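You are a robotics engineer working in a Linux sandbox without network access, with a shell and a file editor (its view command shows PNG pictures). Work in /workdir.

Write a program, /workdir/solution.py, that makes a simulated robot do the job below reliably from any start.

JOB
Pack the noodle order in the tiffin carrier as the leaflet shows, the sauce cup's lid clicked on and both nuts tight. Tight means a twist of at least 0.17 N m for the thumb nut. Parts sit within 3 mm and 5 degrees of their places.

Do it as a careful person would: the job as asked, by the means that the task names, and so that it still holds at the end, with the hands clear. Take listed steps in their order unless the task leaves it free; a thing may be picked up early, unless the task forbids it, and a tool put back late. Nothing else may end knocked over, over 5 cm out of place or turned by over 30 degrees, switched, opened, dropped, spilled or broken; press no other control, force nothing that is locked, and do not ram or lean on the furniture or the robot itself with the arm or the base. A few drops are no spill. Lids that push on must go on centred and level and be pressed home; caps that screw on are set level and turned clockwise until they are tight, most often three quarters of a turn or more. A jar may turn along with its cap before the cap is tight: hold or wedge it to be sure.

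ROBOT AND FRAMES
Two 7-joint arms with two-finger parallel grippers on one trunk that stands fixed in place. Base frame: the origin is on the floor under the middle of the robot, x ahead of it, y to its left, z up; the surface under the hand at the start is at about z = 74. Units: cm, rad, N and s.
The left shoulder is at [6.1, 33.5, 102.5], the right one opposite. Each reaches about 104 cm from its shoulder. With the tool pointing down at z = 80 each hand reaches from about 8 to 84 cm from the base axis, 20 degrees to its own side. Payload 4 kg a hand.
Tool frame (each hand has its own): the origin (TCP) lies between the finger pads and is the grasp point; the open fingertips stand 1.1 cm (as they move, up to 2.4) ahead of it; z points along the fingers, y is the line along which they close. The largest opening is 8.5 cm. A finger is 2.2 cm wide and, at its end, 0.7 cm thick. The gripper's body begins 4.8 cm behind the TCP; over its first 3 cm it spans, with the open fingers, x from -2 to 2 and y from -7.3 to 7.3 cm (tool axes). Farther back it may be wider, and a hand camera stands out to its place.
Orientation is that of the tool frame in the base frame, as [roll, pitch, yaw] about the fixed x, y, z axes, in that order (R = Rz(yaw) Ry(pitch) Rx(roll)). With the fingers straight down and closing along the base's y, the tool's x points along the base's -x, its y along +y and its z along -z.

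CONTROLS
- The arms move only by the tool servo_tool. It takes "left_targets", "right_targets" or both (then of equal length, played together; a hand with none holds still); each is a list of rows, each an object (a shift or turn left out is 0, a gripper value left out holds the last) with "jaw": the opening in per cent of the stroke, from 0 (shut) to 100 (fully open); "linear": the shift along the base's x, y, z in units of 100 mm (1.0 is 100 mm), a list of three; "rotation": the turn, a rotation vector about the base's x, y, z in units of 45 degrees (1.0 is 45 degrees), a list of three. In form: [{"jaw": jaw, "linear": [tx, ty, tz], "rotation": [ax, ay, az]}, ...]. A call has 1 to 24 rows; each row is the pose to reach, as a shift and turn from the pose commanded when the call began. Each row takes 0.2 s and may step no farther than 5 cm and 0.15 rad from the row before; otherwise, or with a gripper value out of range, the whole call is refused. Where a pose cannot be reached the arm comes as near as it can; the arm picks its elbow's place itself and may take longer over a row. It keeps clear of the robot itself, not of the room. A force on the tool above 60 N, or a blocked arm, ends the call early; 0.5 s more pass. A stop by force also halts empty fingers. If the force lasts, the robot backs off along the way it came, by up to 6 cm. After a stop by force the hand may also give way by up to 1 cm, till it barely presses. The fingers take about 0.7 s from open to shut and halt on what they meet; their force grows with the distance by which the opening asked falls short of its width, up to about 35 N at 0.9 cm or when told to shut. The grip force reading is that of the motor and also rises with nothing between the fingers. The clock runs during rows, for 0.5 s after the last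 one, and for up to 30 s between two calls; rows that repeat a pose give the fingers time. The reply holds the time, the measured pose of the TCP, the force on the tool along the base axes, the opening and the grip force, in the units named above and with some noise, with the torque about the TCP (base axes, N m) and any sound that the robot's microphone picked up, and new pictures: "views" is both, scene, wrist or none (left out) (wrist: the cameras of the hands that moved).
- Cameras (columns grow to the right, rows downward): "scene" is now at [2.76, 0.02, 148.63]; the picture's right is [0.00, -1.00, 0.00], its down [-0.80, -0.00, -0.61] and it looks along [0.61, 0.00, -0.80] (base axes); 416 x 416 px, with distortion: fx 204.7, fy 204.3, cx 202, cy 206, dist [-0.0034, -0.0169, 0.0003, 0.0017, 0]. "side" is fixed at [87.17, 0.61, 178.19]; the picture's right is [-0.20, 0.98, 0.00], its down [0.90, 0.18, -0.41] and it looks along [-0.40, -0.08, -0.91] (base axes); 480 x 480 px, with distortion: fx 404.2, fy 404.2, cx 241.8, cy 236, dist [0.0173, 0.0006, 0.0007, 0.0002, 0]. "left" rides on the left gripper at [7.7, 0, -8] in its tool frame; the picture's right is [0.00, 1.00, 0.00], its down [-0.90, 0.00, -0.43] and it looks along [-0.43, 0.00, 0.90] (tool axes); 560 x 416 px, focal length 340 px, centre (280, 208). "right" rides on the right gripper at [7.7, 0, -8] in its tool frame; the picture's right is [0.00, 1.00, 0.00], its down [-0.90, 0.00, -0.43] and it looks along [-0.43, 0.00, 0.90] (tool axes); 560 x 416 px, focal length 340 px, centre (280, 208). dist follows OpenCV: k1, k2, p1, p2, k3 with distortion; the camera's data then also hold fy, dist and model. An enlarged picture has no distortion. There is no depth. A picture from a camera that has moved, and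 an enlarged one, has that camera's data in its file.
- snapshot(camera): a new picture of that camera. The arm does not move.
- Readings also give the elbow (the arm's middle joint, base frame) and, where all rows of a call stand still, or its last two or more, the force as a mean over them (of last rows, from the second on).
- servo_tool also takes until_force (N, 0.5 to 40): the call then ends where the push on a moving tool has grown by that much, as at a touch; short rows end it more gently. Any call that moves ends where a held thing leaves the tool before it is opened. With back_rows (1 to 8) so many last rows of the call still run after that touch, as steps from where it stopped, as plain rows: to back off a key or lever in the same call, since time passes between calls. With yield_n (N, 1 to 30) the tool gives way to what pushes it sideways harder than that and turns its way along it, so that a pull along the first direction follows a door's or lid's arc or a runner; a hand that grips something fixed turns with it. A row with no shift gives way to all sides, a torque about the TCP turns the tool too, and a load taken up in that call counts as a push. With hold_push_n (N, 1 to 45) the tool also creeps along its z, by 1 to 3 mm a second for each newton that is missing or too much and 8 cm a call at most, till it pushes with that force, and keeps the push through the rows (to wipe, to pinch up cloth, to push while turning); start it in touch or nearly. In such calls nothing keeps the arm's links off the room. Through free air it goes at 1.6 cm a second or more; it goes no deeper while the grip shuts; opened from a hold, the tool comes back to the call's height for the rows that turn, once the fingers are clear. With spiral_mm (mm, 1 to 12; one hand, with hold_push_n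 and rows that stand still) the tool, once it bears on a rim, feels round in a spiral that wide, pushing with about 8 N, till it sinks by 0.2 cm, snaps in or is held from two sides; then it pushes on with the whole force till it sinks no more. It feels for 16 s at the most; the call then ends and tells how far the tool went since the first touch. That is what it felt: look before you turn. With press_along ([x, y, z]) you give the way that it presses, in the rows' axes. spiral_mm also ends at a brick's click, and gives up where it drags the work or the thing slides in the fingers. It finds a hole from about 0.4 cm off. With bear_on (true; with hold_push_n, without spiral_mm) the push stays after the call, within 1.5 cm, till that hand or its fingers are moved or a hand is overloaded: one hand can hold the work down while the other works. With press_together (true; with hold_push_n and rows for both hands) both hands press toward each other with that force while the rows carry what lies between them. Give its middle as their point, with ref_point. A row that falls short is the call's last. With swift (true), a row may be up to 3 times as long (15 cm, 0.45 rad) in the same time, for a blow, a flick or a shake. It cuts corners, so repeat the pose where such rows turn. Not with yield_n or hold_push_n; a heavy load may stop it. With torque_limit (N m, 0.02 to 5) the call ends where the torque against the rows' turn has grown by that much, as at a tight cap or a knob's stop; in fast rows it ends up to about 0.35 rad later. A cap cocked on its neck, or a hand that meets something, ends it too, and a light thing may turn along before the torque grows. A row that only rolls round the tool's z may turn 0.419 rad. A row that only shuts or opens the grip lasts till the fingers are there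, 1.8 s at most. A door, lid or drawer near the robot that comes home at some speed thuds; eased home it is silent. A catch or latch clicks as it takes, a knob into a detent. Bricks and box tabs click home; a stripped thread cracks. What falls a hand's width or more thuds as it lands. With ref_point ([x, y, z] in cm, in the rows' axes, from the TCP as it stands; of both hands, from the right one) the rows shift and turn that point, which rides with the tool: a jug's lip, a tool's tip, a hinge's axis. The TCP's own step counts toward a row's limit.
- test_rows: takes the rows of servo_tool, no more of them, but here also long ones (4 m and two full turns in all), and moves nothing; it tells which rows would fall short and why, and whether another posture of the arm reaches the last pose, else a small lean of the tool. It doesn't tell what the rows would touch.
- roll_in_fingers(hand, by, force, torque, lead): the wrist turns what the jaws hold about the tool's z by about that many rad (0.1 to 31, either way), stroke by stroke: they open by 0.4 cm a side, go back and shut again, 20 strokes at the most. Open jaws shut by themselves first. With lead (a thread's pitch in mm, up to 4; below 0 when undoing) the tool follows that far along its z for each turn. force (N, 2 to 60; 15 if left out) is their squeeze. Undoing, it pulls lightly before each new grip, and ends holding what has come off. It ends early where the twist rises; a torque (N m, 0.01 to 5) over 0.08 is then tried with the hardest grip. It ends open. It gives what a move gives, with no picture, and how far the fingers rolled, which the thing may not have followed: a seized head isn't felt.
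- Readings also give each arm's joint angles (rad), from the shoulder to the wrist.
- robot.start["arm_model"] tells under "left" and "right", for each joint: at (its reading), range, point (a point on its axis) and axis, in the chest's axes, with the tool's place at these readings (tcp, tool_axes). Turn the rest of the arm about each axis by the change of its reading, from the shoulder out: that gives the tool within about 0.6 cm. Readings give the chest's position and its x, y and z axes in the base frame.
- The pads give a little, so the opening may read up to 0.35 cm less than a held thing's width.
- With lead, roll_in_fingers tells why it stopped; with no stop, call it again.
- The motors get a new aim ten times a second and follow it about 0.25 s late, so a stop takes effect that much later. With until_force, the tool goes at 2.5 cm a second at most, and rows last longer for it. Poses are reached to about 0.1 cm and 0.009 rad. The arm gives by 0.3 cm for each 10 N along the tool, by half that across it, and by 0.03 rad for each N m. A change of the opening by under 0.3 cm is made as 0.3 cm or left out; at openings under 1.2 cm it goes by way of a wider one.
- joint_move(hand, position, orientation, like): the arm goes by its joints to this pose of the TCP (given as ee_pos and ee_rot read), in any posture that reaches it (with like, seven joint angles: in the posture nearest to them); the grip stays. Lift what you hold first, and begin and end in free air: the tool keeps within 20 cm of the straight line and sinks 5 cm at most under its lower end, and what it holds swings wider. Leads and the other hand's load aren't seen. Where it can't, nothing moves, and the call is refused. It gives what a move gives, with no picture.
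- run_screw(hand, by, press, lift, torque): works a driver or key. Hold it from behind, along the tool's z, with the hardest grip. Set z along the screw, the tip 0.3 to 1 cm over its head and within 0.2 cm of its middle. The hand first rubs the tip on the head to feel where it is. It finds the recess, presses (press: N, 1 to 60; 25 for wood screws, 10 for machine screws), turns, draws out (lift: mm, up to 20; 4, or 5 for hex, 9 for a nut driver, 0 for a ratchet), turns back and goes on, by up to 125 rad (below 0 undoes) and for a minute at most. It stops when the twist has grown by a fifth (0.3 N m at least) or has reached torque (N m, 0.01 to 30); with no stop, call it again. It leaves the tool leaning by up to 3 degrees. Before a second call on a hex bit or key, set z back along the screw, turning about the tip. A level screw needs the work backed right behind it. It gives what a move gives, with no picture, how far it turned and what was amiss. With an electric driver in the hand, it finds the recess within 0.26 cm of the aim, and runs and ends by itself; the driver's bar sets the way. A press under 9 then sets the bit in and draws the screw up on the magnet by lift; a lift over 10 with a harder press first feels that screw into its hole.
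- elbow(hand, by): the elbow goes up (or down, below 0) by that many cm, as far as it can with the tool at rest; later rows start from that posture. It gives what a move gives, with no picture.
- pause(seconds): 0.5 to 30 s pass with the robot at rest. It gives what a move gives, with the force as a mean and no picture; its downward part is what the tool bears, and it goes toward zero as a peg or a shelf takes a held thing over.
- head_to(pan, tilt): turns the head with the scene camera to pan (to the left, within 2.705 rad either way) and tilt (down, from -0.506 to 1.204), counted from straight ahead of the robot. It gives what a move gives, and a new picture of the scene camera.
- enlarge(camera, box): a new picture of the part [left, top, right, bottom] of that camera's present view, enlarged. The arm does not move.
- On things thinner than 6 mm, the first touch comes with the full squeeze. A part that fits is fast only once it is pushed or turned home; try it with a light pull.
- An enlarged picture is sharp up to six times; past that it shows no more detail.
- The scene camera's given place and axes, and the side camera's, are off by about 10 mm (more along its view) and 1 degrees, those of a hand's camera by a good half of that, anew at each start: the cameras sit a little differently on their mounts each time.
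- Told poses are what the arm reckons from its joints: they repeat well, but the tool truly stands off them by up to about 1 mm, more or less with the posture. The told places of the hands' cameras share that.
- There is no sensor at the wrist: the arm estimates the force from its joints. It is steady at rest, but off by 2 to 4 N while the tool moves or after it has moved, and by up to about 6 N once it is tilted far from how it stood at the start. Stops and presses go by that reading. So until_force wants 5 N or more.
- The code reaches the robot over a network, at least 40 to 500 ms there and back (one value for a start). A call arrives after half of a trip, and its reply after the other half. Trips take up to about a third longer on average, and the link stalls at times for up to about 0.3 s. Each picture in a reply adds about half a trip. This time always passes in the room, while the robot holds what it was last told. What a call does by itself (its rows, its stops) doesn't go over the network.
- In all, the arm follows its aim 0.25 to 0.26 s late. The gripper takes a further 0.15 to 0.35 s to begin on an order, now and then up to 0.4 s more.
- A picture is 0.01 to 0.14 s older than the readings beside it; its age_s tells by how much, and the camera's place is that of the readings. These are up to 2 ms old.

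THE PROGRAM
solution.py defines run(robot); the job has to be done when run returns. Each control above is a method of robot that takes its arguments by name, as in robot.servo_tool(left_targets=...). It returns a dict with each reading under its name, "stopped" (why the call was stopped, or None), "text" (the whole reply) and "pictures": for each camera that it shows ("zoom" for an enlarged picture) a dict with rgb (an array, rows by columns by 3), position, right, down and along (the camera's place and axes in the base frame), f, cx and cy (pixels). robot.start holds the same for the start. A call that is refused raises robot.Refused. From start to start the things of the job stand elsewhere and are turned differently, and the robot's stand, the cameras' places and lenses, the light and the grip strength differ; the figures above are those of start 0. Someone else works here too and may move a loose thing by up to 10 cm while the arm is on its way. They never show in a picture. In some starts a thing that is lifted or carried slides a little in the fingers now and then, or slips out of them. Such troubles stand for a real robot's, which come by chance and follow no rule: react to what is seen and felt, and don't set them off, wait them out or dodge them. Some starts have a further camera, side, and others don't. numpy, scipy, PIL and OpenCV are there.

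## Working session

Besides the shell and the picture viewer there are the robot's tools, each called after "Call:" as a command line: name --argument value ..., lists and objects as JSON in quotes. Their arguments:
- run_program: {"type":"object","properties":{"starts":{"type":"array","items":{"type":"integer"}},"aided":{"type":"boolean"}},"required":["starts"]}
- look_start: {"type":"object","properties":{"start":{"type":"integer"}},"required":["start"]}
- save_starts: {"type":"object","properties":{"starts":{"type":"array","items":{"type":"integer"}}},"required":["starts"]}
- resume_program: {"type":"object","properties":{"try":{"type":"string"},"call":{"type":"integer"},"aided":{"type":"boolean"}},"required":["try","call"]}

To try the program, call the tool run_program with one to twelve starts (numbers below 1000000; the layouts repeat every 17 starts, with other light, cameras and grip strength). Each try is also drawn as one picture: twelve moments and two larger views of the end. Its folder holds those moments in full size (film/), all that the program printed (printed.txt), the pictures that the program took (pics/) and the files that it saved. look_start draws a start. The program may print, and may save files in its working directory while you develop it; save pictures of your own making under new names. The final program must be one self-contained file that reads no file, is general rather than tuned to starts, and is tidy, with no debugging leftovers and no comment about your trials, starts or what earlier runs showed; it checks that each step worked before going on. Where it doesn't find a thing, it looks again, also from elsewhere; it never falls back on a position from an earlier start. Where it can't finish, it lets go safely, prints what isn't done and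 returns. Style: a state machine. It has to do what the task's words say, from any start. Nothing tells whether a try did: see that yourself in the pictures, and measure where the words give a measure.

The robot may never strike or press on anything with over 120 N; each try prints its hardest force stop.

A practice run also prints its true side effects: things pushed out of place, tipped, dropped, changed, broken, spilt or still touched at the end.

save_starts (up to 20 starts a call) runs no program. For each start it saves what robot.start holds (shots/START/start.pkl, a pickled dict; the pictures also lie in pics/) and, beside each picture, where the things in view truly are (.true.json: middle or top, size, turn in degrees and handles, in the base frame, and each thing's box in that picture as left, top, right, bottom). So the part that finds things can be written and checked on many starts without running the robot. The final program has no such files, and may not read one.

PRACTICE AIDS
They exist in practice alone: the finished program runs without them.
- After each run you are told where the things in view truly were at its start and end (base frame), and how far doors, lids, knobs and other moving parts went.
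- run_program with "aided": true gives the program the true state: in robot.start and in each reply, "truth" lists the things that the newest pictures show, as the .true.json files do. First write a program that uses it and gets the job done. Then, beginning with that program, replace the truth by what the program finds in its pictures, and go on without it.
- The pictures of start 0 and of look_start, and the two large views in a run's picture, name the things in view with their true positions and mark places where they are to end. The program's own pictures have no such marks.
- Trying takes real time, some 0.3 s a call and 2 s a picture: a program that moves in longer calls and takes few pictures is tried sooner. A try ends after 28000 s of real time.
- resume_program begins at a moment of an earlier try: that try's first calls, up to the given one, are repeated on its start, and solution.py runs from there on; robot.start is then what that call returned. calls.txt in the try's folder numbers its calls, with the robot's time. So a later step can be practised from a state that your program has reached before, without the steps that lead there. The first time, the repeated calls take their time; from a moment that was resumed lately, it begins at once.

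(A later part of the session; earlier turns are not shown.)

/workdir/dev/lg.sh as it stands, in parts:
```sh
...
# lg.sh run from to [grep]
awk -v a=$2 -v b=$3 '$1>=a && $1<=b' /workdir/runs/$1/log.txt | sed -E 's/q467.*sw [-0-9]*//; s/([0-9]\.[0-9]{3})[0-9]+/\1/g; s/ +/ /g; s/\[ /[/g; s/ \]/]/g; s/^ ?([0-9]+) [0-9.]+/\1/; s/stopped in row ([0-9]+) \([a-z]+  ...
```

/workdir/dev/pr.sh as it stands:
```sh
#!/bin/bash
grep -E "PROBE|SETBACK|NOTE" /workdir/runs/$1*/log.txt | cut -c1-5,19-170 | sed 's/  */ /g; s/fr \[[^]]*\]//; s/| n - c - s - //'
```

View /workdir/pics/m.png

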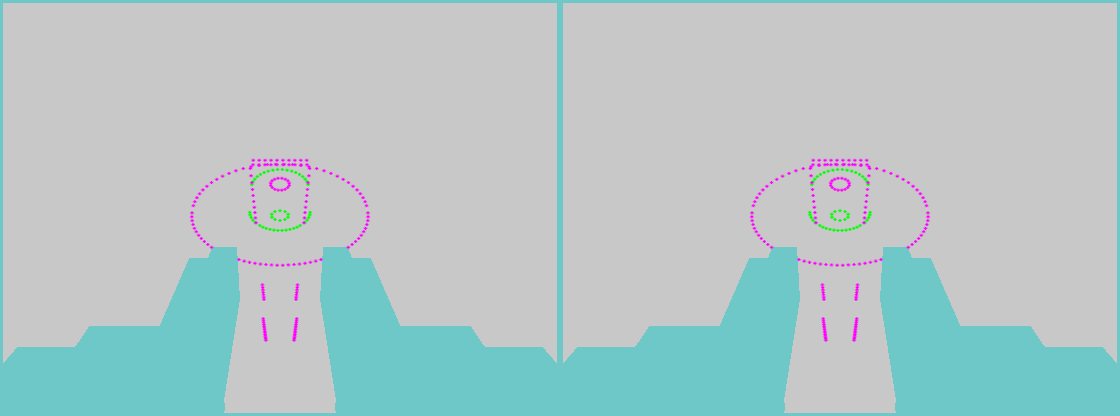

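Call:
run_program --starts '[75,77,81,79,80,85,69,70,71,73]' --aided true

```text
start 75: the program crashed; ended at 1280 s after 623 calls; force stops 0; side effects: none; picture: runs/037_start75/film.png
truly, at the start (base frame, cm): tiffin frame middle [61.1, -2.6, 83.6], turned 5.0 degrees; green tin middle [43.9, 24.1, 76.6], turned 66.0 degrees; yellow tin middle [62.8, -23.9, 76.6], turned -121.0 degrees; red tin middle [62.9, 16.3, 76.6], turned -71.0 degrees; meatball skewer middle [40.3, -0.2, 76.1], turned 24.0 degrees; noodle nest middle [42.0, -9.9, 76.2], turned -99.0 degrees; chilli sauce cup middle [48.6, -35.0, 75.4], turned 95.0 degrees; tiffin lid middle [46.0, -21.7, 75.2], turned -90.0 degrees; carrying handle middle [68.3, 32.9, 77.5], turned 147.0 degrees; cup lid middle [60.2, -40.9, 74.5], turned 169.0 degrees; thumb nut middle [69.9, -40.2, 74.7], turned 10.0 degrees; thumb nut middle [78.7, -41.1, 74.7], turned 92.0 degrees; serving board middle [42.9, -3.8, 74.4], turned -99.0 degrees; leaflet middle [85.2, -8.9, 87.3], turned -88.0 degrees
truly, at the end (base frame, cm): tiffin frame middle [58.3, -1.6, 83.6], turned 89.0 degrees; green tin middle [58.3, -1.6, 77.4], turned -91.0 degrees; yellow tin middle [58.3, -1.7, 82.2], turned 89.0 degrees; red tin middle [58.4, -1.7, 87.0], turned 89.0 degrees; meatball skewer middle [58.2, -1.6, 76.8], turned 89.0 degrees; noodle nest middle [58.4, -1.7, 81.7], turned -130.0 degrees; chilli sauce cup middle [58.4, -1.8, 86.5], turned 125.0 degrees; tiffin lid middle [58.4, -1.8, 90.2], turned -92.0 degrees; carrying handle middle [58.3, -1.7, 93.4], turned 89.0 degrees; cup lid middle [58.4, -1.8, 87.8], turned 138.0 degrees; thumb nut middle [58.2, -8.4, 92.7], turned 171.0 degrees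; thumb nut middle [58.4, 5.2, 92.8], turned -153.0 degrees; serving board middle [42.9, -3.8, 74.4], turned -99.0 degrees; leaflet middle [85.2, -8.9, 87.3], turned -88.0 degrees; handle board middle [28.7, -69.3, 81.3], turned -90.0 degrees; table number middle [23.7, -69.3, 79.3], turned -90.0 degrees
TAKE: a part slipped out of the right hand
TAKE: a part slipped out of the right hand
solution.py:684: RuntimeWarning: invalid value encountered in divide
  outward /= np.linalg.norm(outward[:, :2], axis=1, keepdims=True)
  r = _umath_linalg.det(a, signature=signature)
Traceback (most recent call last):
  File "solution.py", line 2152, in run
    Job(robot).run()
    ~~~~~~~~~~~~~~^^
  File "solution.py", line 1559, in run
    state = getattr(self, state.value)()
  File "solution.py", line 2091, in tighten
    self.sight_carrier(turner)
    ~~~~~~~~~~~~~~~~~~^^^^^^^^
  File "solution.py", line 1661, in sight_carrier
    pose = self.match(scene.carrier_shape(), scene.frame.pose, (0.4, 0.4, 0, 0, 0, 0.04), arm.snapshot())
  File "solution.py", line 1652, in match
    dbg('   match %.2f' % share, found, 'moved', found.p - pose.p, np.degrees(rotvec_of(found.R @ pose.R.T)))  #D
                                                                              ~~~~~~~~~^^^^^^^^^^^^^^^^^^^^
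  File "solution.py", line 87, in rotvec_of
    return Rotation.from_matrix(R).as_rotvec()
           ~~~~~~~~~~~~~~~~~~~~^^^
  File "scipy/spatial/transform/_rotation.pyx", line 1159, in scipy.spatial.transform._rotation.Rotation.from_matrix
numpy.linalg.LinAlgError: SVD did not converge

start 77: the program crashed; ended at 1336 s after 558 calls; force stops 0; side effects: none; picture: runs/037_start77/film.png
truly, at the start (base frame, cm): tiffin frame middle [60.0, 1.7, 83.6], turned 108.0 degrees; green tin middle [46.9, 20.9, 76.6], turned -157.0 degrees; yellow tin middle [64.7, -25.6, 76.6], turned -79.0 degrees; red tin middle [66.3, 25.6, 76.6], turned 77.0 degrees; meatball skewer middle [40.9, 3.3, 76.0], turned 156.0 degrees; noodle nest middle [41.3, -31.7, 75.4], turned -179.0 degrees; chilli sauce cup middle [52.4, -35.1, 75.4], turned -115.0 degrees; tiffin lid middle [45.1, -19.2, 75.2], turned 0.0 degrees; carrying handle middle [50.1, 38.5, 77.5], turned 136.0 degrees; cup lid middle [81.4, -30.0, 74.5], turned -179.0 degrees; thumb nut middle [74.8, -40.3, 74.7], turned -174.0 degrees; thumb nut middle [57.9, -13.5, 74.7], turned -72.0 degrees; serving board middle [45.1, -1.4, 74.4], turned -95.0 degrees
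truly, at the end (base frame, cm): tiffin frame middle [59.9, 1.7, 83.6], turned 108.0 degrees; green tin middle [59.8, 1.6, 77.4], turned 108.0 degrees; yellow tin middle [59.9, 1.7, 82.2], turned -72.0 degrees; red tin middle [59.9, 1.6, 87.0], turned -72.0 degrees; meatball skewer middle [59.9, 1.6, 76.8], turned 107.0 degrees; noodle nest middle [59.9, 1.6, 81.7], turned 169.0 degrees; chilli sauce cup middle [60.0, 1.7, 86.5], turned -127.0 degrees; tiffin lid middle [59.9, 1.6, 90.2], turned -12.0 degrees; carrying handle middle [59.9, 1.8, 93.5], turned 107.0 degrees; cup lid middle [60.0, 1.7, 87.8], turned 139.0 degrees; thumb nut middle [57.8, 8.1, 92.8], turned -75.0 degrees; thumb nut middle [62.0, -4.8, 92.8], turned -173.0 degrees; serving board middle [45.1, -1.4, 74.4], turned -95.0 degrees; leaflet middle [86.4, -0.8, 87.3], turned -95.0 degrees; handle board middle [28.7, -69.3, 81.3], turned -90.0 degrees; table number middle [23.7, -69.3, 79.3], turned -90.0 degrees
solution.py:684: RuntimeWarning: invalid value encountered in divide
  outward /= np.linalg.norm(outward[:, :2], axis=1, keepdims=True)
  r = _umath_linalg.det(a, signature=signature)
Traceback (most recent call last):
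  File "solution.py", line 2152, in run
    Job(robot).run()
    ~~~~~~~~~~~~~~^^
  File "solution.py", line 1559, in run
    state = getattr(self, state.value)()
  File "solution.py", line 2091, in tighten
    self.sight_carrier(turner)
    ~~~~~~~~~~~~~~~~~~^^^^^^^^
  File "solution.py", line 1661, in sight_carrier
    pose = self.match(scene.carrier_shape(), scene.frame.pose, (0.4, 0.4, 0, 0, 0, 0.04), arm.snapshot())
  File "solution.py", line 1652, in match
    dbg('   match %.2f' % share, found, 'moved', found.p - pose.p, np.degrees(rotvec_of(found.R @ pose.R.T)))  #D
                                                                              ~~~~~~~~~^^^^^^^^^^^^^^^^^^^^
  File "solution.py", line 87, in rotvec_of
    return Rotation.from_matrix(R).as_rotvec()
           ~~~~~~~~~~~~~~~~~~~~^^^
  File "scipy/spatial/transform/_rotation.pyx", line 1159, in scipy.spatial.transform._rotation.Rotation.from_matrix
numpy.linalg.LinAlgError: SVD did not converge

start 81: the program crashed; ended at 1193 s after 585 calls; force stops 0; side effects: none; picture: runs/037_start81/film.png
truly, at the start (base frame, cm): tiffin frame middle [58.0, -5.7, 83.6], turned 87.0 degrees; green tin middle [43.8, 22.0, 76.6], turned 100.0 degrees; yellow tin middle [77.0, -36.4, 76.6], turned -136.0 degrees; red tin middle [60.7, 17.0, 76.6], turned 7.0 degrees; meatball skewer middle [42.8, -3.8, 76.1], turned -44.0 degrees; noodle nest middle [41.1, -13.0, 76.0], turned 171.0 degrees; chilli sauce cup middle [70.9, -16.1, 75.4], turned -95.0 degrees; tiffin lid middle [45.9, -31.2, 75.2], turned -49.0 degrees; carrying handle middle [62.5, 33.8, 77.5], turned 94.0 degrees; cup lid middle [61.1, -21.1, 74.5], turned -3.0 degrees; thumb nut middle [48.4, -42.0, 74.7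], turned 81.0 degrees; thumb nut middle [71.9, -2.6, 74.7], turned 26.0 degrees; serving board middle [42.3, -2.1, 74.4], turned -96.0 degrees
truly, at the end (base frame, cm): tiffin frame middle [58.0, -5.7, 83.6], turned 87.0 degrees; green tin middle [57.9, -5.6, 77.4], turned -92.0 degrees; yellow tin middle [58.0, -5.6, 82.2], turned -93.0 degrees; red tin middle [58.0, -5.7, 87.0], turned -93.0 degrees; meatball skewer middle [57.9, -5.7, 76.8], turned -93.0 degrees; noodle nest middle [58.1, -5.6, 81.7], turned -161.0 degrees; chilli sauce cup middle [58.1, -5.7, 86.5], turned -68.0 degrees; tiffin lid middle [58.0, -5.7, 90.2], turned -52.0 degrees; carrying handle middle [58.1, -5.7, 93.5], turned -93.0 degrees; cup lid middle [58.1, -5.7, 87.8], turned -20.0 degrees; thumb nut middle [58.3, 1.1, 92.8], turned 156.0 degrees; thumb nut middle [57.7, -12.4, 92.8], turned -113.0 degrees; handle board middle [28.7, -69.3, 81.3], turned -90.0 degrees; table number middle [23.7, -69.3, 79.3], turned -90.0 degrees; tomato sauce bottle middle [13.0, -61.3, 81.0], turned -90.0 degrees; slotted stand middle [26.5, -69.3, 76.0], turned -90.0 degrees
  s = (x.conj() * x).real
solution.py:108: RuntimeWarning: overflow encountered in matmul
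  return Pose(self.p + self.R @ other.p, self.R @ other.R)
solution.py:111: RuntimeWarning: invalid value encountered in matmul
  return np.asarray(points, float) @ self.R.T + self.p
solution.py:114: RuntimeWarning: invalid value encountered in matmul
  return Pose(-self.R.T @ self.p, self.R.T)
Traceback (most recent call last):
  File "solution.py", line 2152, in run
    Job(robot).run()
    ~~~~~~~~~~~~~~^^
  File "solution.py", line 1559, in run
    state = getattr(self, state.value)()
  File "solution.py", line 2090, in tighten
    self.go(turner, over_nut(place, 20.7, across), STROKE)
    ~~~~~~~^^^^^^^^^^^^^^^^^^^^^^^^^^^^^^^^^^^^^^^^^^^^^^^
  File "solution.py", line 1601, in go
    self.travel(arm, goal, jaw, floor)
    ~~~~~~~~~~~^^^^^^^^^^^^^^^^^^^^^^^
  File "solution.py", line 1587, in travel
    arm.follow(route(arm, goal, body, self.scene.points(load), floor), jaw)
               ~~~~~^^^^^^^^^^^^^^^^^^^^^^^^^^^^^^^^^^^^^^^^^^^^^^^^^
  File "solution.py", line 1307, in route
    crossing = arm.path(goals[:4], 2.0, unwind=end)[len(arm.path(goals[:1], 2.0)) - 1:]
               ~~~~~~~~^^^^^^^^^^^^^^^^^^^^^^^^^^^^
  File "solution.py", line 364, in path
    count = math.ceil(max(norm(goal.p - p) / step, angle / turn))
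ValueError: cannot convert float NaN to integer

start 79: the program crashed; ended at 1287 s after 618 calls; force stops 0; side effects: none; picture: runs/037_start79/film.png
truly, at the start (base frame, cm): tiffin frame middle [59.6, -2.5, 83.6], turned 25.0 degrees; green tin middle [48.6, 21.4, 76.6], turned 149.0 degrees; yellow tin middle [60.4, -24.4, 76.6], turned -102.0 degrees; red tin middle [74.2, 28.1, 76.6], turned 17.0 degrees; meatball skewer middle [44.7, -10.1, 76.1], turned 97.0 degrees; noodle nest middle [36.9, -12.3, 76.0], turned -16.0 degrees; chilli sauce cup middle [43.0, -40.7, 75.4], turned 111.0 degrees; tiffin lid middle [44.5, -26.1, 75.2], turned 9.0 degrees; carrying handle middle [53.9, 41.9, 77.5], turned 141.0 degrees; cup lid middle [57.2, -39.3, 74.5], turned -146.0 degrees; thumb nut middle [50.1, -40.5, 74.7], turned 64.0 degrees; thumb nut middle [77.0, -28.2, 74.7], turned 173.0 degrees; serving board middle [42.3, -3.1, 74.4], turned -90.0 degrees; leaflet middle [85.9, -3.5, 87.3], turned -87.0 degrees; handle board middle [28.7, -69.3, 81.3], turned -90.0 degrees; table number middle [23.7, -69.3, 79.3], turned -90.0 degrees
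truly, at the end (base frame, cm): tiffin frame middle [57.6, -1.0, 83.6], turned 90.0 degrees; green tin middle [57.6, -0.9, 77.4], turned 90.0 degrees; yellow tin middle [57.7, -1.0, 82.2], turned 90.0 degrees; red tin middle [57.6, -1.0, 87.0], turned 90.0 degrees; meatball skewer middle [57.5, -1.0, 76.8], turned 89.0 degrees; noodle nest middle [57.6, -1.0, 81.7], turned -22.0 degrees; chilli sauce cup middle [57.8, -1.1, 86.5], turned 80.0 degrees; tiffin lid middle [57.7, -1.2, 90.2], turned 9.0 degrees; carrying handle middle [57.6, -1.0, 93.4], turned 90.0 degrees; cup lid middle [57.8, -1.1, 87.7], turned -176.0 degrees; thumb nut middle [57.6, -7.8, 92.7], turned -117.0 degrees; thumb nut middle [57.6, 5.8, 92.8], turned 1.0 degrees; serving board middle [42.3, -3.1, 74.4], turned -90.0 degrees; leaflet middle [85.9, -3.5, 87.3], turned -87.0 degrees; handle board middle [28.7, -69.3, 81.3], turned -90.0 degrees; table number middle [23.7, -69.3, 79.3], turned -90.0 degrees
TAKE: the green tin is not where it was
SET_IN: a part slipped out of the right hand
solution.py:684: RuntimeWarning: invalid value encountered in divide
  outward /= np.linalg.norm(outward[:, :2], axis=1, keepdims=True)
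  r = _umath_linalg.det(a, signature=signature)
Traceback (most recent call last):
  File "solution.py", line 2152, in run
    Job(robot).run()
    ~~~~~~~~~~~~~~^^
  File "solution.py", line 1559, in run
    state = getattr(self, state.value)()
  File "solution.py", line 2091, in tighten
    self.sight_carrier(turner)
    ~~~~~~~~~~~~~~~~~~^^^^^^^^
  File "solution.py", line 1661, in sight_carrier
    pose = self.match(scene.carrier_shape(), scene.frame.pose, (0.4, 0.4, 0, 0, 0, 0.04), arm.snapshot())
  File "solution.py", line 1652, in match
    dbg('   match %.2f' % share, found, 'moved', found.p - pose.p, np.degrees(rotvec_of(found.R @ pose.R.T)))  #D
                                                                              ~~~~~~~~~^^^^^^^^^^^^^^^^^^^^
  File "solution.py", line 87, in rotvec_of
    return Rotation.from_matrix(R).as_rotvec()
           ~~~~~~~~~~~~~~~~~~~~^^^
  File "scipy/spatial/transform/_rotation.pyx", line 1159, in scipy.spatial.transform._rotation.Rotation.from_matrix
numpy.linalg.LinAlgError: SVD did not converge

start 80: the program ran to its end; ended at 1050 s after 515 calls; force stops 0; side effects: none; picture: runs/037_start80/film.png
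truly, at the start (base frame, cm): tiffin frame middle [65.3, -11.1, 83.6], turned 20.0 degrees; green tin middle [50.8, 12.5, 76.6], turned -149.0 degrees; yellow tin middle [67.2, -29.4, 76.6], turned -93.0 degrees; red tin middle [68.8, 12.3, 76.6], turned 84.0 degrees; meatball skewer middle [48.5, -10.7, 76.1], turned -7.0 degrees; noodle nest middle [58.0, -42.0, 75.4], turned 85.0 degrees; chilli sauce cup middle [68.8, -45.5, 75.4], turned -99.0 degrees; tiffin lid middle [49.5, -30.7, 75.2], turned -104.0 degrees; carrying handle middle [83.0, 26.2, 77.5], turned -173.0 degrees; cup lid middle [48.5, -45.0, 74.5], turned 14.0 degrees; thumb nut middle [83.2, -48.3, 74.7], turned 48.0 degrees; thumb nut middle [85.5, -39.0, 74.7], turned -27.0 degrees; serving board middle [48.6, -8.2, 74.4], turned -94.0 degrees
truly, at the end (base frame, cm): tiffin frame middle [62.5, -6.5, 83.6], turned 89.0 degrees; green tin middle [62.6, -6.4, 77.4], turned 89.0 degrees; yellow tin middle [62.5, -6.5, 82.2], turned -91.0 degrees; red tin middle [62.5, -6.4, 87.0], turned 89.0 degrees; meatball skewer middle [62.5, -6.4, 76.8], turned -91.0 degrees; noodle nest middle [62.5, -6.5, 81.7], turned 114.0 degrees; chilli sauce cup middle [62.6, -6.4, 86.5], turned -70.0 degrees; tiffin lid middle [62.5, -6.4, 90.2], turned -105.0 degrees; carrying handle middle [86.3, 31.4, 75.1], turned 176.0 degrees; cup lid middle [62.6, -6.4, 87.8], turned 43.0 degrees; thumb nut middle [83.2, -48.3, 74.7], turned 48.0 degrees; thumb nut middle [85.5, -39.0, 74.7], turned -27.0 degrees; tomato sauce bottle middle [18.0, -66.3, 81.0], turned -90.0 degrees; handle board middle [33.7, -74.3, 81.3], turned -90.0 degrees; noodle tray middle [62.0, 61.5, 74.9], turned -90.0 degrees; table number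 middle [28.7, -74.3, 79.3], turned -90.0 degrees
THREAD: a part slipped out of the left hand
TAKE: the handle is not where it was
TAKE: the handle is not where it was
Not done: handle on the rods; nut on the left rod; nut on the right rod; left nut tight; right nut tight

start 85: the program crashed; ended at 1185 s after 576 calls; force stops 0; side effects: none; picture: runs/037_start85/film.png
truly, at the start (base frame, cm): tiffin frame middle [63.9, -1.0, 83.6], turned -5.0 degrees; green tin middle [43.7, 23.7, 76.6], turned 50.0 degrees; yellow tin middle [64.1, -21.3, 76.6], turned -123.0 degrees; red tin middle [64.7, 21.4, 76.6], turned -98.0 degrees; meatball skewer middle [48.7, -4.6, 76.0], turned -5.0 degrees; noodle nest middle [41.9, -14.6, 75.9], turned 68.0 degrees; chilli sauce cup middle [48.4, -38.0, 75.4], turned -62.0 degrees; tiffin lid middle [46.7, -26.6, 75.2], turned 168.0 degrees; carrying handle middle [56.7, 38.2, 77.5], turned -167.0 degrees; cup lid middle [68.6, -40.5, 74.5], turned -67.0 degrees; thumb nut middle [40.1, -41.4, 74.7], turned 150.0 degrees; thumb nut middle [50.9, -45.3, 74.7], turned -58.0 degrees; serving board middle [44.0, -3.0, 74.4], turned -90.0 degrees
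truly, at the end (base frame, cm): tiffin frame middle [57.9, 3.4, 83.6], turned 103.0 degrees; green tin middle [57.9, 3.3, 77.4], turned -77.0 degrees; yellow tin middle [58.0, 3.4, 82.2], turned 103.0 degrees; red tin middle [57.9, 3.3, 87.0], turned 104.0 degrees; meatball skewer middle [57.9, 3.5, 76.8], turned 103.0 degrees; noodle nest middle [58.0, 3.3, 81.7], turned -24.0 degrees; chilli sauce cup middle [57.9, 3.2, 86.5], turned -48.0 degrees; tiffin lid middle [58.0, 3.3, 90.2], turned 151.0 degrees; carrying handle middle [57.9, 3.4, 93.4], turned 103.0 degrees; cup lid middle [57.9, 3.2, 87.7], turned -83.0 degrees; thumb nut middle [59.5, -3.3, 92.7], turned -144.0 degrees; thumb nut middle [56.3, 10.0, 92.8], turned 38.0 degrees; handle board middle [28.7, -69.3, 81.3], turned -90.0 degrees; table number middle [23.7, -69.3, 79.3], turned -90.0 degrees; tomato sauce bottle middle [13.0, -61.3, 81.0], turned -90.0 degrees; slotted stand middle [26.5, -69.3, 76.0], turned -90.0 degrees
  s = (x.conj() * x).real
solution.py:108: RuntimeWarning: overflow encountered in matmul
  return Pose(self.p + self.R @ other.p, self.R @ other.R)
solution.py:111: RuntimeWarning: invalid value encountered in matmul
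  return np.asarray(points, float) @ self.R.T + self.p
Traceback (most recent call last):
  File "solution.py", line 2152, in run
    Job(robot).run()
    ~~~~~~~~~~~~~~^^
  File "solution.py", line 1559, in run
    state = getattr(self, state.value)()
  File "solution.py", line 2090, in tighten
    self.go(turner, over_nut(place, 20.7, across), STROKE)
    ~~~~~~~^^^^^^^^^^^^^^^^^^^^^^^^^^^^^^^^^^^^^^^^^^^^^^^
  File "solution.py", line 1601, in go
    self.travel(arm, goal, jaw, floor)
    ~~~~~~~~~~~^^^^^^^^^^^^^^^^^^^^^^^
  File "solution.py", line 1587, in travel
    arm.follow(route(arm, goal, body, self.scene.points(load), floor), jaw)
               ~~~~~^^^^^^^^^^^^^^^^^^^^^^^^^^^^^^^^^^^^^^^^^^^^^^^^^
  File "solution.py", line 1307, in route
    crossing = arm.path(goals[:4], 2.0, unwind=end)[len(arm.path(goals[:1], 2.0)) - 1:]
               ~~~~~~~~^^^^^^^^^^^^^^^^^^^^^^^^^^^^
  File "solution.py", line 364, in path
    count = math.ceil(max(norm(goal.p - p) / step, angle / turn))
ValueError: cannot convert float NaN to integer

start 69: the program crashed; ended at 1269 s after 554 calls; force stops 0; side effects: none; picture: runs/037_start69/film.png
truly, at the start (base frame, cm): tiffin frame middle [61.9, -5.2, 83.6], turned -93.0 degrees; green tin middle [43.9, 29.0, 76.6], turned -113.0 degrees; yellow tin middle [60.0, -25.6, 76.6], turned -78.0 degrees; red tin middle [62.5, 15.4, 76.6], turned -64.0 degrees; meatball skewer middle [37.1, 12.1, 75.3], turned -79.0 degrees; noodle nest middle [51.1, -5.8, 75.9], turned -116.0 degrees; chilli sauce cup middle [52.0, -41.4, 75.4], turned -110.0 degrees; tiffin lid middle [44.4, -24.6, 75.2], turned 158.0 degrees; carrying handle middle [65.4, 33.6, 77.5], turned 31.0 degrees; cup lid middle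 [75.4, -33.5, 74.5], turned 173.0 degrees; thumb nut middle [76.4, -41.6, 74.7], turned 109.0 degrees; thumb nut middle [67.8, -37.7, 74.7], turned -28.0 degrees; serving board middle [45.8, 0.5, 74.4], turned -94.0 degrees
truly, at the end (base frame, cm): tiffin frame middle [61.8, -5.1, 83.6], turned -93.0 degrees; green tin middle [61.9, -5.2, 77.4], turned -92.0 degrees; yellow tin middle [61.9, -5.1, 82.2], turned 88.0 degrees; red tin middle [61.9, -5.1, 87.0], turned 87.0 degrees; meatball skewer middle [61.8, -5.1, 76.8], turned -92.0 degrees; noodle nest middle [61.8, -5.1, 81.7], turned -133.0 degrees; chilli sauce cup middle [61.9, -5.0, 86.5], turned -82.0 degrees; tiffin lid middle [61.9, -5.1, 90.2], turned 156.0 degrees; carrying handle middle [61.8, -5.0, 93.5], turned 87.0 degrees; cup lid middle [61.9, -5.0, 87.7], turned -129.0 degrees; thumb nut middle [62.2, 1.7, 92.8], turned -174.0 degrees; thumb nut middle [61.5, -11.9, 92.8], turned 155.0 degrees; handle board middle [28.7, -69.3, 81.3], turned -90.0 degrees; table number middle [23.7, -69.3, 79.3], turned -90.0 degrees; tomato sauce bottle middle [13.0, -61.3, 81.0], turned -90.0 degrees; slotted stand middle [26.5, -69.3, 76.0], turned -90.0 degrees
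  s = (x.conj() * x).real
solution.py:108: RuntimeWarning: overflow encountered in matmul
  return Pose(self.p + self.R @ other.p, self.R @ other.R)
solution.py:111: RuntimeWarning: invalid value encountered in matmul
  return np.asarray(points, float) @ self.R.T + self.p
solution.py:111: RuntimeWarning: invalid value encountered in add
  return np.asarray(points, float) @ self.R.T + self.p
Traceback (most recent call last):
  File "solution.py", line 2152, in run
    Job(robot).run()
    ~~~~~~~~~~~~~~^^
  File "solution.py", line 1559, in run
    state = getattr(self, state.value)()
  File "solution.py", line 2090, in tighten
    self.go(turner, over_nut(place, 20.7, across), STROKE)
    ~~~~~~~^^^^^^^^^^^^^^^^^^^^^^^^^^^^^^^^^^^^^^^^^^^^^^^
  File "solution.py", line 1601, in go
    self.travel(arm, goal, jaw, floor)
    ~~~~~~~~~~~^^^^^^^^^^^^^^^^^^^^^^^
  File "solution.py", line 1587, in travel
    arm.follow(route(arm, goal, body, self.scene.points(load), floor), jaw)
               ~~~~~^^^^^^^^^^^^^^^^^^^^^^^^^^^^^^^^^^^^^^^^^^^^^^^^^
  File "solution.py", line 1307, in route
    crossing = arm.path(goals[:4], 2.0, unwind=end)[len(arm.path(goals[:1], 2.0)) - 1:]
               ~~~~~~~~^^^^^^^^^^^^^^^^^^^^^^^^^^^^
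  File "solution.py", line 364, in path
    count = math.ceil(max(norm(goal.p - p) / step, angle / turn))
ValueError: cannot convert float NaN to integer

start 70: the program ran to its end; ended at 1068 s after 565 calls; force stops 0; side effects: none; picture: runs/037_start70/film.png
truly, at the start (base frame, cm): tiffin frame middle [73.5, -10.9, 83.6], turned -19.0 degrees; green tin middle [55.1, 16.7, 76.6], turned 7.0 degrees; yellow tin middle [73.9, -28.9, 76.6], turned -91.0 degrees; red tin middle [71.9, 7.6, 76.6], turned -81.0 degrees; meatball skewer middle [48.3, -23.2, 75.3], turned 89.0 degrees; noodle nest middle [55.1, -13.2, 76.2], turned -31.0 degrees; chilli sauce cup middle [60.1, -48.8, 75.4], turned 62.0 degrees; tiffin lid middle [58.5, -27.5, 75.2], turned -9.0 degrees; carrying handle middle [64.8, 35.6, 77.5], turned 45.0 degrees; cup lid middle [72.1, -42.4, 74.5], turned -81.0 degrees; thumb nut middle [83.0, -50.1, 74.7], turned 47.0 degrees; thumb nut middle [56.9, -37.6, 74.7], turned 84.0 degrees; serving board middle [55.0, -2.9, 74.4], turned -106.0 degrees; handle board middle [38.7, -74.3, 81.3], turned -90.0 degrees; slotted stand middle [36.5, -74.3, 76.0], turned -90.0 degrees; tomato sauce bottle middle [23.0, -66.3, 81.0], turned -90.0 degrees
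truly, at the end (base frame, cm): tiffin frame middle [65.4, -7.2, 83.6], turned 107.0 degrees; green tin middle [65.4, -7.0, 77.4], turned -73.0 degrees; yellow tin middle [65.4, -7.1, 82.2], turned -73.0 degrees; red tin middle [65.4, -7.1, 87.0], turned -73.0 degrees; meatball skewer middle [65.4, -7.1, 76.8], turned 107.0 degrees; noodle nest middle [65.4, -7.1, 81.7], turned -119.0 degrees; chilli sauce cup middle [63.7, -24.8, 76.0], turned 4.0 degrees; tiffin lid middle [58.1, -27.9, 75.2], turned -12.0 degrees; carrying handle middle [64.8, 35.6, 77.5], turned 45.0 degrees; cup lid middle [72.1, -42.4, 74.5], turned -81.0 degrees; thumb nut middle [83.0, -50.1, 74.7], turned 47.0 degrees; thumb nut middle [56.9, -37.6, 74.7], turned 84.0 degrees; tomato sauce bottle middle [23.0, -66.3, 81.0], turned -90.0 degrees; handle board middle [38.7, -74.3, 81.3], turned -90.0 degrees; table number middle [33.7, -74.3, 79.3], turned -90.0 degrees; slotted stand middle [36.5, -74.3, 76.0], turned -90.0 degrees
SET_DOWN: a part slipped out of the right hand
SET_IN: a part slipped out of the right hand
TAKE: the sauce cup is not where it was
TAKE: the sauce cup is not where it was
TAKE: the sauce cup is not where it was
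TAKE: the sauce cup is not where it was
TAKE: the sauce cup is not where it was
Not done: sauce cup in the red tin; cup lid on the cup; cup lid clicked on; tiffin lid on the red tin; handle on the rods; nut on the left rod; nut on the right rod; left nut tight; right nut tight

start 71: the program crashed; ended at 1223 s after 575 calls; force stops 0; side effects: none; picture: runs/037_start71/film.png
truly, at the start (base frame, cm): tiffin frame middle [63.3, -3.6, 83.6], turned -118.0 degrees; green tin middle [44.8, 26.5, 76.6], turned 5.0 degrees; yellow tin middle [66.8, -25.3, 76.6], turned -96.0 degrees; red tin middle [64.9, 16.8, 76.6], turned -106.0 degrees; meatball skewer middle [47.4, 9.2, 76.1], turned 13.0 degrees; noodle nest middle [37.5, -2.9, 75.9], turned -135.0 degrees; chilli sauce cup middle [45.5, -36.8, 75.4], turned 172.0 degrees; tiffin lid middle [51.9, -22.5, 75.2], turned -24.0 degrees; carrying handle middle [59.0, 35.9, 77.5], turned 77.0 degrees; cup lid middle [53.6, -40.7, 74.5], turned 22.0 degrees; thumb nut middle [39.5, -35.7, 74.7], turned 24.0 degrees; thumb nut middle [64.2, -41.7, 74.7], turned -133.0 degrees; serving board middle [43.5, 0.5, 74.4], turned -91.0 degrees; leaflet middle [85.4, 6.8, 87.3], turned -88.0 degrees
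truly, at the end (base frame, cm): tiffin frame middle [58.3, -3.0, 83.6], turned -107.0 degrees; green tin middle [58.4, -3.1, 77.4], turned 74.0 degrees; yellow tin middle [58.3, -2.9, 82.2], turned -107.0 degrees; red tin middle [58.4, -3.0, 87.0], turned -107.0 degrees; meatball skewer middle [58.3, -3.0, 76.8], turned 73.0 degrees; noodle nest middle [58.2, -2.9, 81.7], turned -120.0 degrees; chilli sauce cup middle [58.5, -3.0, 86.5], turned -174.0 degrees; tiffin lid middle [58.5, -3.0, 90.2], turned -10.0 degrees; carrying handle middle [58.4, -2.9, 93.4], turned 73.0 degrees; cup lid middle [58.5, -3.0, 87.8], turned 35.0 degrees; thumb nut middle [56.4, -9.5, 92.7], turned 175.0 degrees; thumb nut middle [60.3, 3.5, 92.8], turned -69.0 degrees; handle board middle [28.7, -69.3, 81.3], turned -90.0 degrees; table number middle [23.7, -69.3, 79.3], turned -90.0 degrees; tomato sauce bottle middle [13.0, -61.3, 81.0], turned -90.0 degrees; slotted stand middle [26.5, -69.3, 76.0], turned -90.0 degrees
  s = (x.conj() * x).real
solution.py:108: RuntimeWarning: overflow encountered in matmul
  return Pose(self.p + self.R @ other.p, self.R @ other.R)
solution.py:111: RuntimeWarning: invalid value encountered in matmul
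  return np.asarray(points, float) @ self.R.T + self.p
solution.py:111: RuntimeWarning: invalid value encountered in add
  return np.asarray(points, float) @ self.R.T + self.p
  sqnorm = x.dot(x)
Traceback (most recent call last):
  File "solution.py", line 2152, in run
    Job(robot).run()
    ~~~~~~~~~~~~~~^^
  File "solution.py", line 1559, in run
    state = getattr(self, state.value)()
  File "solution.py", line 2090, in tighten
    self.go(turner, over_nut(place, 20.7, across), STROKE)
    ~~~~~~~^^^^^^^^^^^^^^^^^^^^^^^^^^^^^^^^^^^^^^^^^^^^^^^
  File "solution.py", line 1601, in go
    self.travel(arm, goal, jaw, floor)
    ~~~~~~~~~~~^^^^^^^^^^^^^^^^^^^^^^^
  File "solution.py", line 1587, in travel
    arm.follow(route(arm, goal, body, self.scene.points(load), floor), jaw)
               ~~~~~^^^^^^^^^^^^^^^^^^^^^^^^^^^^^^^^^^^^^^^^^^^^^^^^^
  File "solution.py", line 1307, in route
    crossing = arm.path(goals[:4], 2.0, unwind=end)[len(arm.path(goals[:1], 2.0)) - 1:]
               ~~~~~~~~^^^^^^^^^^^^^^^^^^^^^^^^^^^^
  File "solution.py", line 364, in path
    count = math.ceil(max(norm(goal.p - p) / step, angle / turn))
ValueError: cannot convert float NaN to integer

start 73: the program crashed; ended at 1126 s after 572 calls; force stops 0; side effects: none; picture: runs/037_start73/film.png
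truly, at the start (base frame, cm): tiffin frame middle [66.2, -4.5, 83.6], turned -167.0 degrees; green tin middle [53.0, 21.5, 76.6], turned 91.0 degrees; yellow tin middle [69.6, -26.0, 76.6], turned -80.0 degrees; red tin middle [70.5, 19.0, 76.6], turned -66.0 degrees; meatball skewer middle [46.5, 3.3, 76.1], turned -171.0 degrees; noodle nest middle [50.3, -11.1, 76.2], turned -91.0 degrees; chilli sauce cup middle [49.3, -38.1, 75.4], turned 16.0 degrees; tiffin lid middle [54.2, -24.6, 75.2], turned -80.0 degrees; carrying handle middle [56.8, 39.8, 77.5], turned 135.0 degrees; cup lid middle [90.3, -31.9, 74.5], turned 71.0 degrees; thumb nut middle [56.1, -40.6, 74.7], turned 112.0 degrees; thumb nut middle [67.5, -37.9, 74.7], turned 164.0 degrees; serving board middle [49.8, -1.1, 74.4], turned -97.0 degrees
truly, at the end (base frame, cm): tiffin frame middle [62.4, -6.6, 83.6], turned -93.0 degrees; green tin middle [62.4, -6.6, 77.4], turned -93.0 degrees; yellow tin middle [62.6, -6.5, 82.2], turned -93.0 degrees; red tin middle [62.5, -6.6, 87.0], turned -92.0 degrees; meatball skewer middle [62.4, -6.5, 76.8], turned -93.0 degrees; noodle nest middle [62.6, -6.6, 81.7], turned -94.0 degrees; chilli sauce cup middle [62.5, -6.6, 86.5], turned -17.0 degrees; tiffin lid middle [62.5, -6.6, 90.2], turned -82.0 degrees; carrying handle middle [62.5, -6.7, 93.4], turned 87.0 degrees; cup lid middle [62.5, -6.6, 87.8], turned 53.0 degrees; thumb nut middle [62.8, 0.2, 92.8], turned -169.0 degrees; thumb nut middle [62.1, -13.4, 92.7], turned -143.0 degrees; handle board middle [33.7, -69.3, 81.3], turned -90.0 degrees; tomato sauce bottle middle [18.0, -61.3, 81.0], turned -90.0 degrees; table number middle [28.7, -69.3, 79.3], turned -90.0 degrees; slotted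 stand middle [31.5, -69.3, 76.0], turned -90.0 degrees
  s = (x.conj() * x).real
solution.py:108: RuntimeWarning: overflow encountered in matmul
  return Pose(self.p + self.R @ other.p, self.R @ other.R)
solution.py:111: RuntimeWarning: invalid value encountered in matmul
  return np.asarray(points, float) @ self.R.T + self.p
solution.py:111: RuntimeWarning: invalid value encountered in add
  return np.asarray(points, float) @ self.R.T + self.p
Traceback (most recent call last):
  File "solution.py", line 2152, in run
    Job(robot).run()
    ~~~~~~~~~~~~~~^^
  File "solution.py", line 1559, in run
    state = getattr(self, state.value)()
  File "solution.py", line 2090, in tighten
    self.go(turner, over_nut(place, 20.7, across), STROKE)
    ~~~~~~~^^^^^^^^^^^^^^^^^^^^^^^^^^^^^^^^^^^^^^^^^^^^^^^
  File "solution.py", line 1601, in go
    self.travel(arm, goal, jaw, floor)
    ~~~~~~~~~~~^^^^^^^^^^^^^^^^^^^^^^^
  File "solution.py", line 1587, in travel
    arm.follow(route(arm, goal, body, self.scene.points(load), floor), jaw)
               ~~~~~^^^^^^^^^^^^^^^^^^^^^^^^^^^^^^^^^^^^^^^^^^^^^^^^^
  File "solution.py", line 1307, in route
    crossing = arm.path(goals[:4], 2.0, unwind=end)[len(arm.path(goals[:1], 2.0)) - 1:]
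               ~~~~~~~~^^^^^^^^^^^^^^^^^^^^^^^^^^^^
  File "solution.py", line 364, in path
    count = math.ceil(max(norm(goal.p - p) / step, angle / turn))
ValueError: cannot convert float NaN to integer
```

View /workdir/runs/037_start80/film.png

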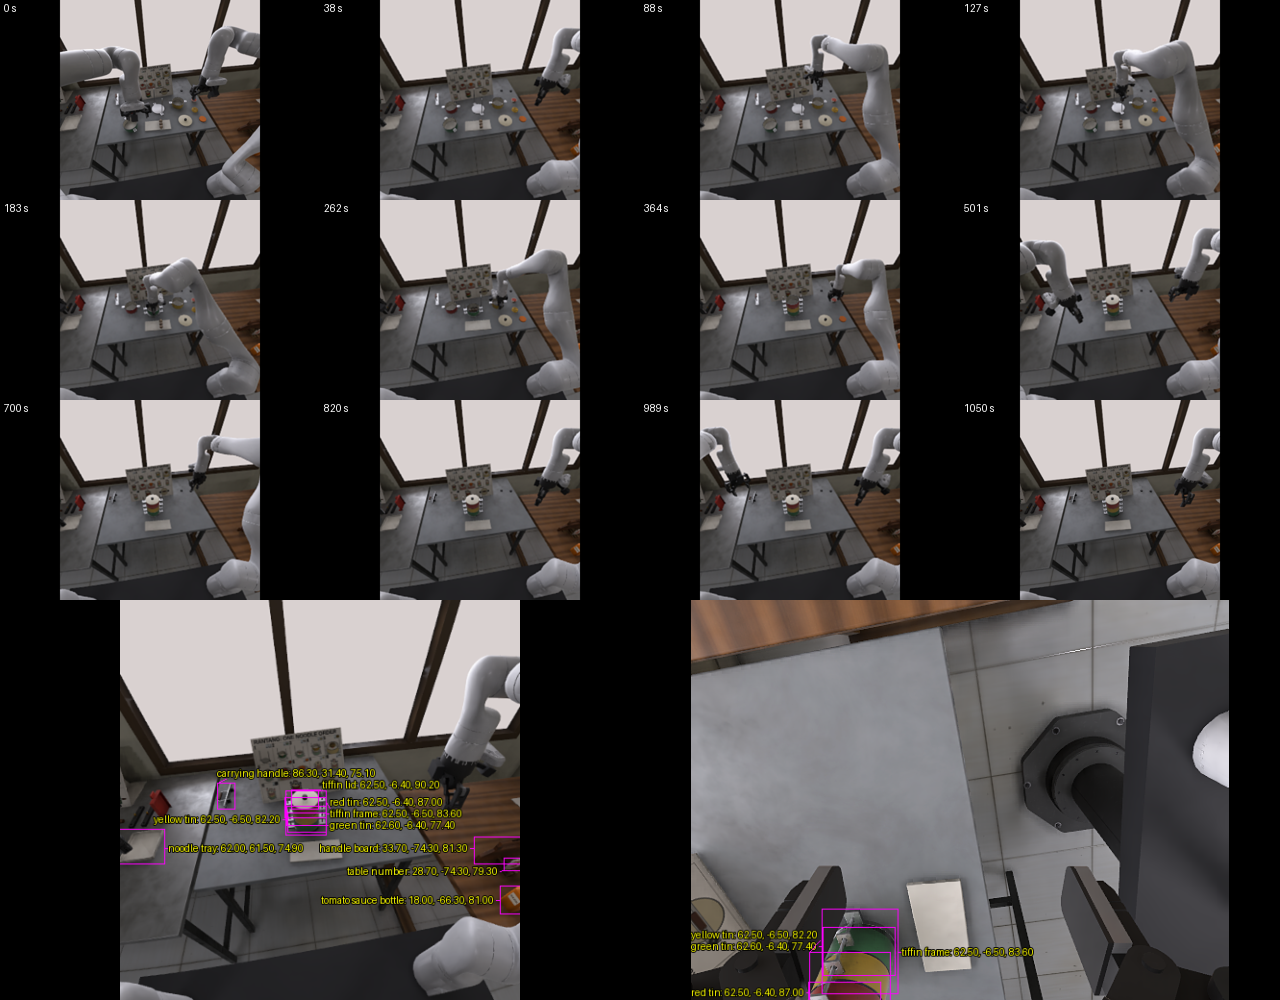

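```bash
cd /workdir; for r in runs/0{2[5-9],3[0-7]}_*/; do grep -H -a "slipped out\|left the tool" $r/log.txt 2>/dev/null | grep -a -v SETBACK | cut -c1-260 | sed 's/runs\///; s/\/log.txt//; s/lean.*op / op /; s/q467.*sw//' ; done
```

```text
028_start0/: 256  500.5 r servo [ 46.72 -26.64  92.72] yaw -179.7  op 0.0 27.7  0 stopped in row 4 (right hand): the held thing left the tool; the commanded pose is now the measure
028_start13/: 157  268.8 r servo [ 42.8  -12.94  77.43] yaw 90.1  op 5.33 1.7  -17 stopped in row 5 (right hand): the held thing left the tool; the commanded pose is now the me
028_start16/: 171  343.7 l servo [53.8  -5.24 77.95] yaw 75.0  op 5.0 1.7  -7 stopped in row 5 (left hand): the held thing left the tool; the commanded pose is now the measured 
028_start16/: 183  367.9 l servo [53.84 -5.06 77.68] yaw 74.8  op 4.87 0.1  -1 stopped in row 5 (left hand): the held thing left the tool; the commanded pose is now the measured
028_start16/: 248  504.4 l servo [53.68 -5.22 77.77] yaw 164.7  op 5.39 1.7  7 stopped in row 5 (left hand): the held thing left the tool; the commanded pose is now the measure
028_start5/: 267  427.7 l servo [ 58.89  23.26 101.34] yaw -177.1  op 0.0 19.0  -8 heard: thud, thud | stopped in row 12 (left hand): the held thing left the tool; the commanded p
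028_start9/: 118  211.7 l servo [59.78  1.6  79.35] yaw 126.6  op 2.49 0.9  -5 stopped in row 5 (left hand): the held thing left the tool; the commanded pose is now the measured o
030_start34/: 471 1169.7 r servo [58.92 -3.38 94.8 ] yaw -65.6  op 0.0 34.3  18 stopped in row 5 (right hand): the held thing left the tool; the commanded pose is no
030_start38/: 174  353.4 l servo [55.39  6.98 99.14] yaw -92.7  op 0.0 19.4  11 heard: thud | stopped in row 9 (left hand): the held thing left the tool; the comm
030_start40/: 303  454.8 r servo [ 57.7  -11.21  97.37] yaw 103.9  op 0.0 17.7  -14 heard: thud | stopped in row 18 (right hand): the held thing left the tool; the 
030_start47/: 132  234.6 r servo [ 41.23 -12.99  77.88] yaw 179.9  op 4.97 23.7  1 stopped in row 7 (right hand): the held thing left the tool; the commanded p
030_start47/: 133  235.3 r servo [ 41.23 -13.01  77.91] yaw 179.9  op 5.16 1.9  1 stopped in row 2 (right hand): the held thing left the tool; the commanded po
030_start50/:  98  219.0 l servo [43.75 -1.63 77.48] yaw 119.1  op 3.46 0.1  -9 stopped in row 7 (left hand): the held thing left the tool; the commanded pose is
030_start7/: 120  237.5 r servo [40.44 -0.29 78.  ] yaw -173.7  op 2.65 2.4  3 stopped in row 7 (right hand): the held thing left the tool; the commanded pose
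031_start36/: 108  197.5 r servo [ 48.34 -23.36  77.43] yaw 107.6  op 2.64 4.6  2 stopped in row 7 (right hand): the held thing left the tool; the commanded 
031_start36/: 109  200.1 r servo [ 48.34 -23.35  77.43] yaw 107.6  op 3.12 1.5  2 stopped in row 7 (right hand): the held thing left the tool; the commanded 
031_start36/: 153  259.9 r servo [ 55.13 -13.16  77.88] yaw -105.0  op 5.08 0.0  12 stopped in row 7 (right hand): the held thing left the tool; the commanded 
031_start36/: 292  458.9 r servo [ 58.6  -27.51  92.75] yaw -179.8  op 0.0 33.7  1 stopped in row 4 (right hand): the held thing left the tool; the commanded po
031_start37/:  99  170.5 l servo [47.49  9.24 77.99] yaw 175.4  op 2.64 1.9  -4 stopped in row 7 (left hand): the held thing left the tool; the commanded pose is
031_start37/: 100  173.3 l servo [47.48  9.22 78.02] yaw 175.4  op 3.0 2.4  -4 stopped in row 7 (left hand): the held thing left the tool; the commanded pose is 
031_start39/:  81  171.2 l servo [58.15 20.65 99.16] yaw 96.5  op 0.0 16.8  -11 heard: thud | stopped in row 6 (left hand): the held thing left the tool; the com
031_start39/: 211  376.0 r servo [ 56.71 -20.61  97.77] yaw 163.3  op 4.53 0.0  4 heard: thud | stopped in row 11 (right hand): the held thing left the tool; th
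031_start43/:  83  141.4 l servo [40.49  3.49 77.91] yaw 174.4  op 2.55 1.4  -0 stopped in row 7 (left hand): the held thing left the tool; the commanded po
031_start43/: 143  236.5 r servo [ 49.69 -16.78  97.59] yaw 174.8  op 5.05 0.1  5 heard: thud | stopped in row 10 (right hand): the held thing left the tool; the
031_start43/: 223  361.7 r servo [ 66.44 -19.48  87.93] yaw -179.9  op 5.21 0.1  2 heard: thud | stopped in row 13 (right hand): the held thing left the tool; 
031_start44/: 142  243.4 r servo [ 48.57 -10.55  77.85] yaw 164.9  op 6.02 0.0  -6 stopped in row 7 (right hand): the held thing left the tool; the commanded pos
031_start45/: 102  223.2 r servo [ 44.7  -10.27  78.05] yaw 114.5  op 2.93 2.1  -3 stopped in row 7 (right hand): the held thing left the tool; the commanded pose
031_start45/: 104  229.7 r servo [ 44.7  -10.28  78.07] yaw 114.5  op 2.4 3.7  -3 stopped in row 7 (right hand): the held thing left the tool; the commanded pose 
031_start45/: 105  232.5 r servo [ 44.69 -10.28  78.08] yaw 114.5  op 2.44 1.7  -3 stopped in row 7 (right hand): the held thing left the tool; the commanded pose i
031_start49/: 101  198.1 r servo [40.96  1.66 78.13] yaw 178.0  op 2.64 4.3  5 stopped in row 7 (right hand): the held thing left the tool; the commanded pose i
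031_start49/: 102  201.1 r servo [40.97  1.65 78.16] yaw 178.0  op 3.41 0.0  5 stopped in row 7 (right hand): the held thing left the tool; the commanded pose i
031_start51/: 170  373.5 l servo [49.11 -4.57 78.04] yaw 12.8  op 2.56 4.3  -21 stopped in row 7 (left hand): the held thing left the tool; the commanded pose 
031_start51/: 171  376.4 l servo [49.11 -4.57 78.05] yaw 12.8  op 2.56 1.1  -21 stopped in row 7 (left hand): the held thing left the tool; the commanded pose 
036_start55/: 104  197.7 l servo [47.6   7.09 77.64] yaw 9.8  op 2.63 2.8  -10 stopped in row 4 (left hand): the held thing left the tool; the commanded pose i
036_start57/:  84  151.4 l servo [38.05  3.3  77.92] yaw 106.1  op 2.71 2.0  -7 stopped in row 4 (left hand): the held thing left the tool; the commanded pose 
036_start57/:  85  152.9 l servo [38.06  3.3  77.93] yaw 106.1  op 3.24 1.0  -7 stopped in row 4 (left hand): the held thing left the tool; the commanded pose 
036_start61/: 377  802.8 r servo [ 65.27 -18.65  97.38] yaw -142.5  op 0.0 24.5  9 heard: thud | stopped in row 11 (right hand): the held thing left the tool; the
036_start62/:  58  145.1 r servo [54.62 -6.13 99.27] yaw 134.4  op 0.0 20.4  -1 stopped in row 5 (right hand): the held thing left the tool; the commanded pose i
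036_start66/: 287  545.1 r servo [ 65.5  -14.58 104.34] yaw 176.3  op 0.0 32.4  -0 heard: thud | stopped in row 12 (right hand): the held thing left the tool; the
036_start67/: 100  187.2 l servo [43.74 -1.7  77.45] yaw 119.0  op 2.96 1.6  -6 stopped in row 4 (left hand): the held thing left the tool; the commanded pose 
036_start67/: 166  311.1 l servo [63.42  5.64 83.28] yaw 149.9  op 5.11 2.4  -4 stopped in row 4 (left hand): the held thing left the tool; the commanded pose is 
037_start70/:  59  114.2 r servo [66.53 -7.07 99.75] yaw -120.1  op 0.0 32.8  4 stopped in row 4 (right hand): the held thing left the tool; the commanded pose is no
037_start70/: 291  464.9 r servo [ 64.23 -16.47  97.86] yaw 170.1  op 4.4 0.0  -8 heard: thud | stopped in row 14 (right hand): the held thing left the tool; the com
037_start73/: 104  192.9 r servo [46.54  3.13 78.05] yaw 170.7  op 3.28 1.1  3 stopped in row 4 (right hand): the held thing left the tool; the commanded pose
037_start75/: 107  207.5 r servo [40.25 -0.16 78.08] yaw -173.0  op 3.08 1.7  3 stopped in row 4 (right hand): the held thing left the tool; the commanded po
037_start75/: 109  210.4 r servo [40.25 -0.17 80.1 ] yaw -173.2  op 2.89 1.4  2 stopped in row 3 (right hand): the held thing left the tool; the commanded pose i
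037_start75/: 126  244.0 r servo [40.35 -0.32 78.08] yaw -137.4  op 2.69 2.2  7 stopped in row 4 (right hand): the held thing left the tool; the commanded pos
037_start75/: 128  247.1 r servo [40.35 -0.31 80.1 ] yaw -137.4  op 3.31 1.1  7 stopped in row 3 (right hand): the held thing left the tool; the commanded pose is 
037_start77/: 128  262.4 r servo [ 41.29 -31.76  77.08] yaw -179.9  op 5.16 0.1  1 stopped in row 4 (right hand): the held thing left the tool; the commanded pos
037_start79/: 168  305.8 r servo [57.66 -1.   83.27] yaw 150.5  op 5.12 1.2  -2 stopped in row 4 (right hand): the held thing left the tool; the commanded pose is no
037_start80/: 104  204.2 r servo [ 48.51 -10.7   78.06] yaw -168.4  op 3.24 1.9  3 stopped in row 4 (right hand): the held thing left the tool; the commanded p
037_start80/: 279  462.5 l servo [82.84 26.35 95.77] yaw -173.7  op 0.0 23.9  10 stopped in row 4 (left hand): the held thing left the tool; the commanded pose is 
```

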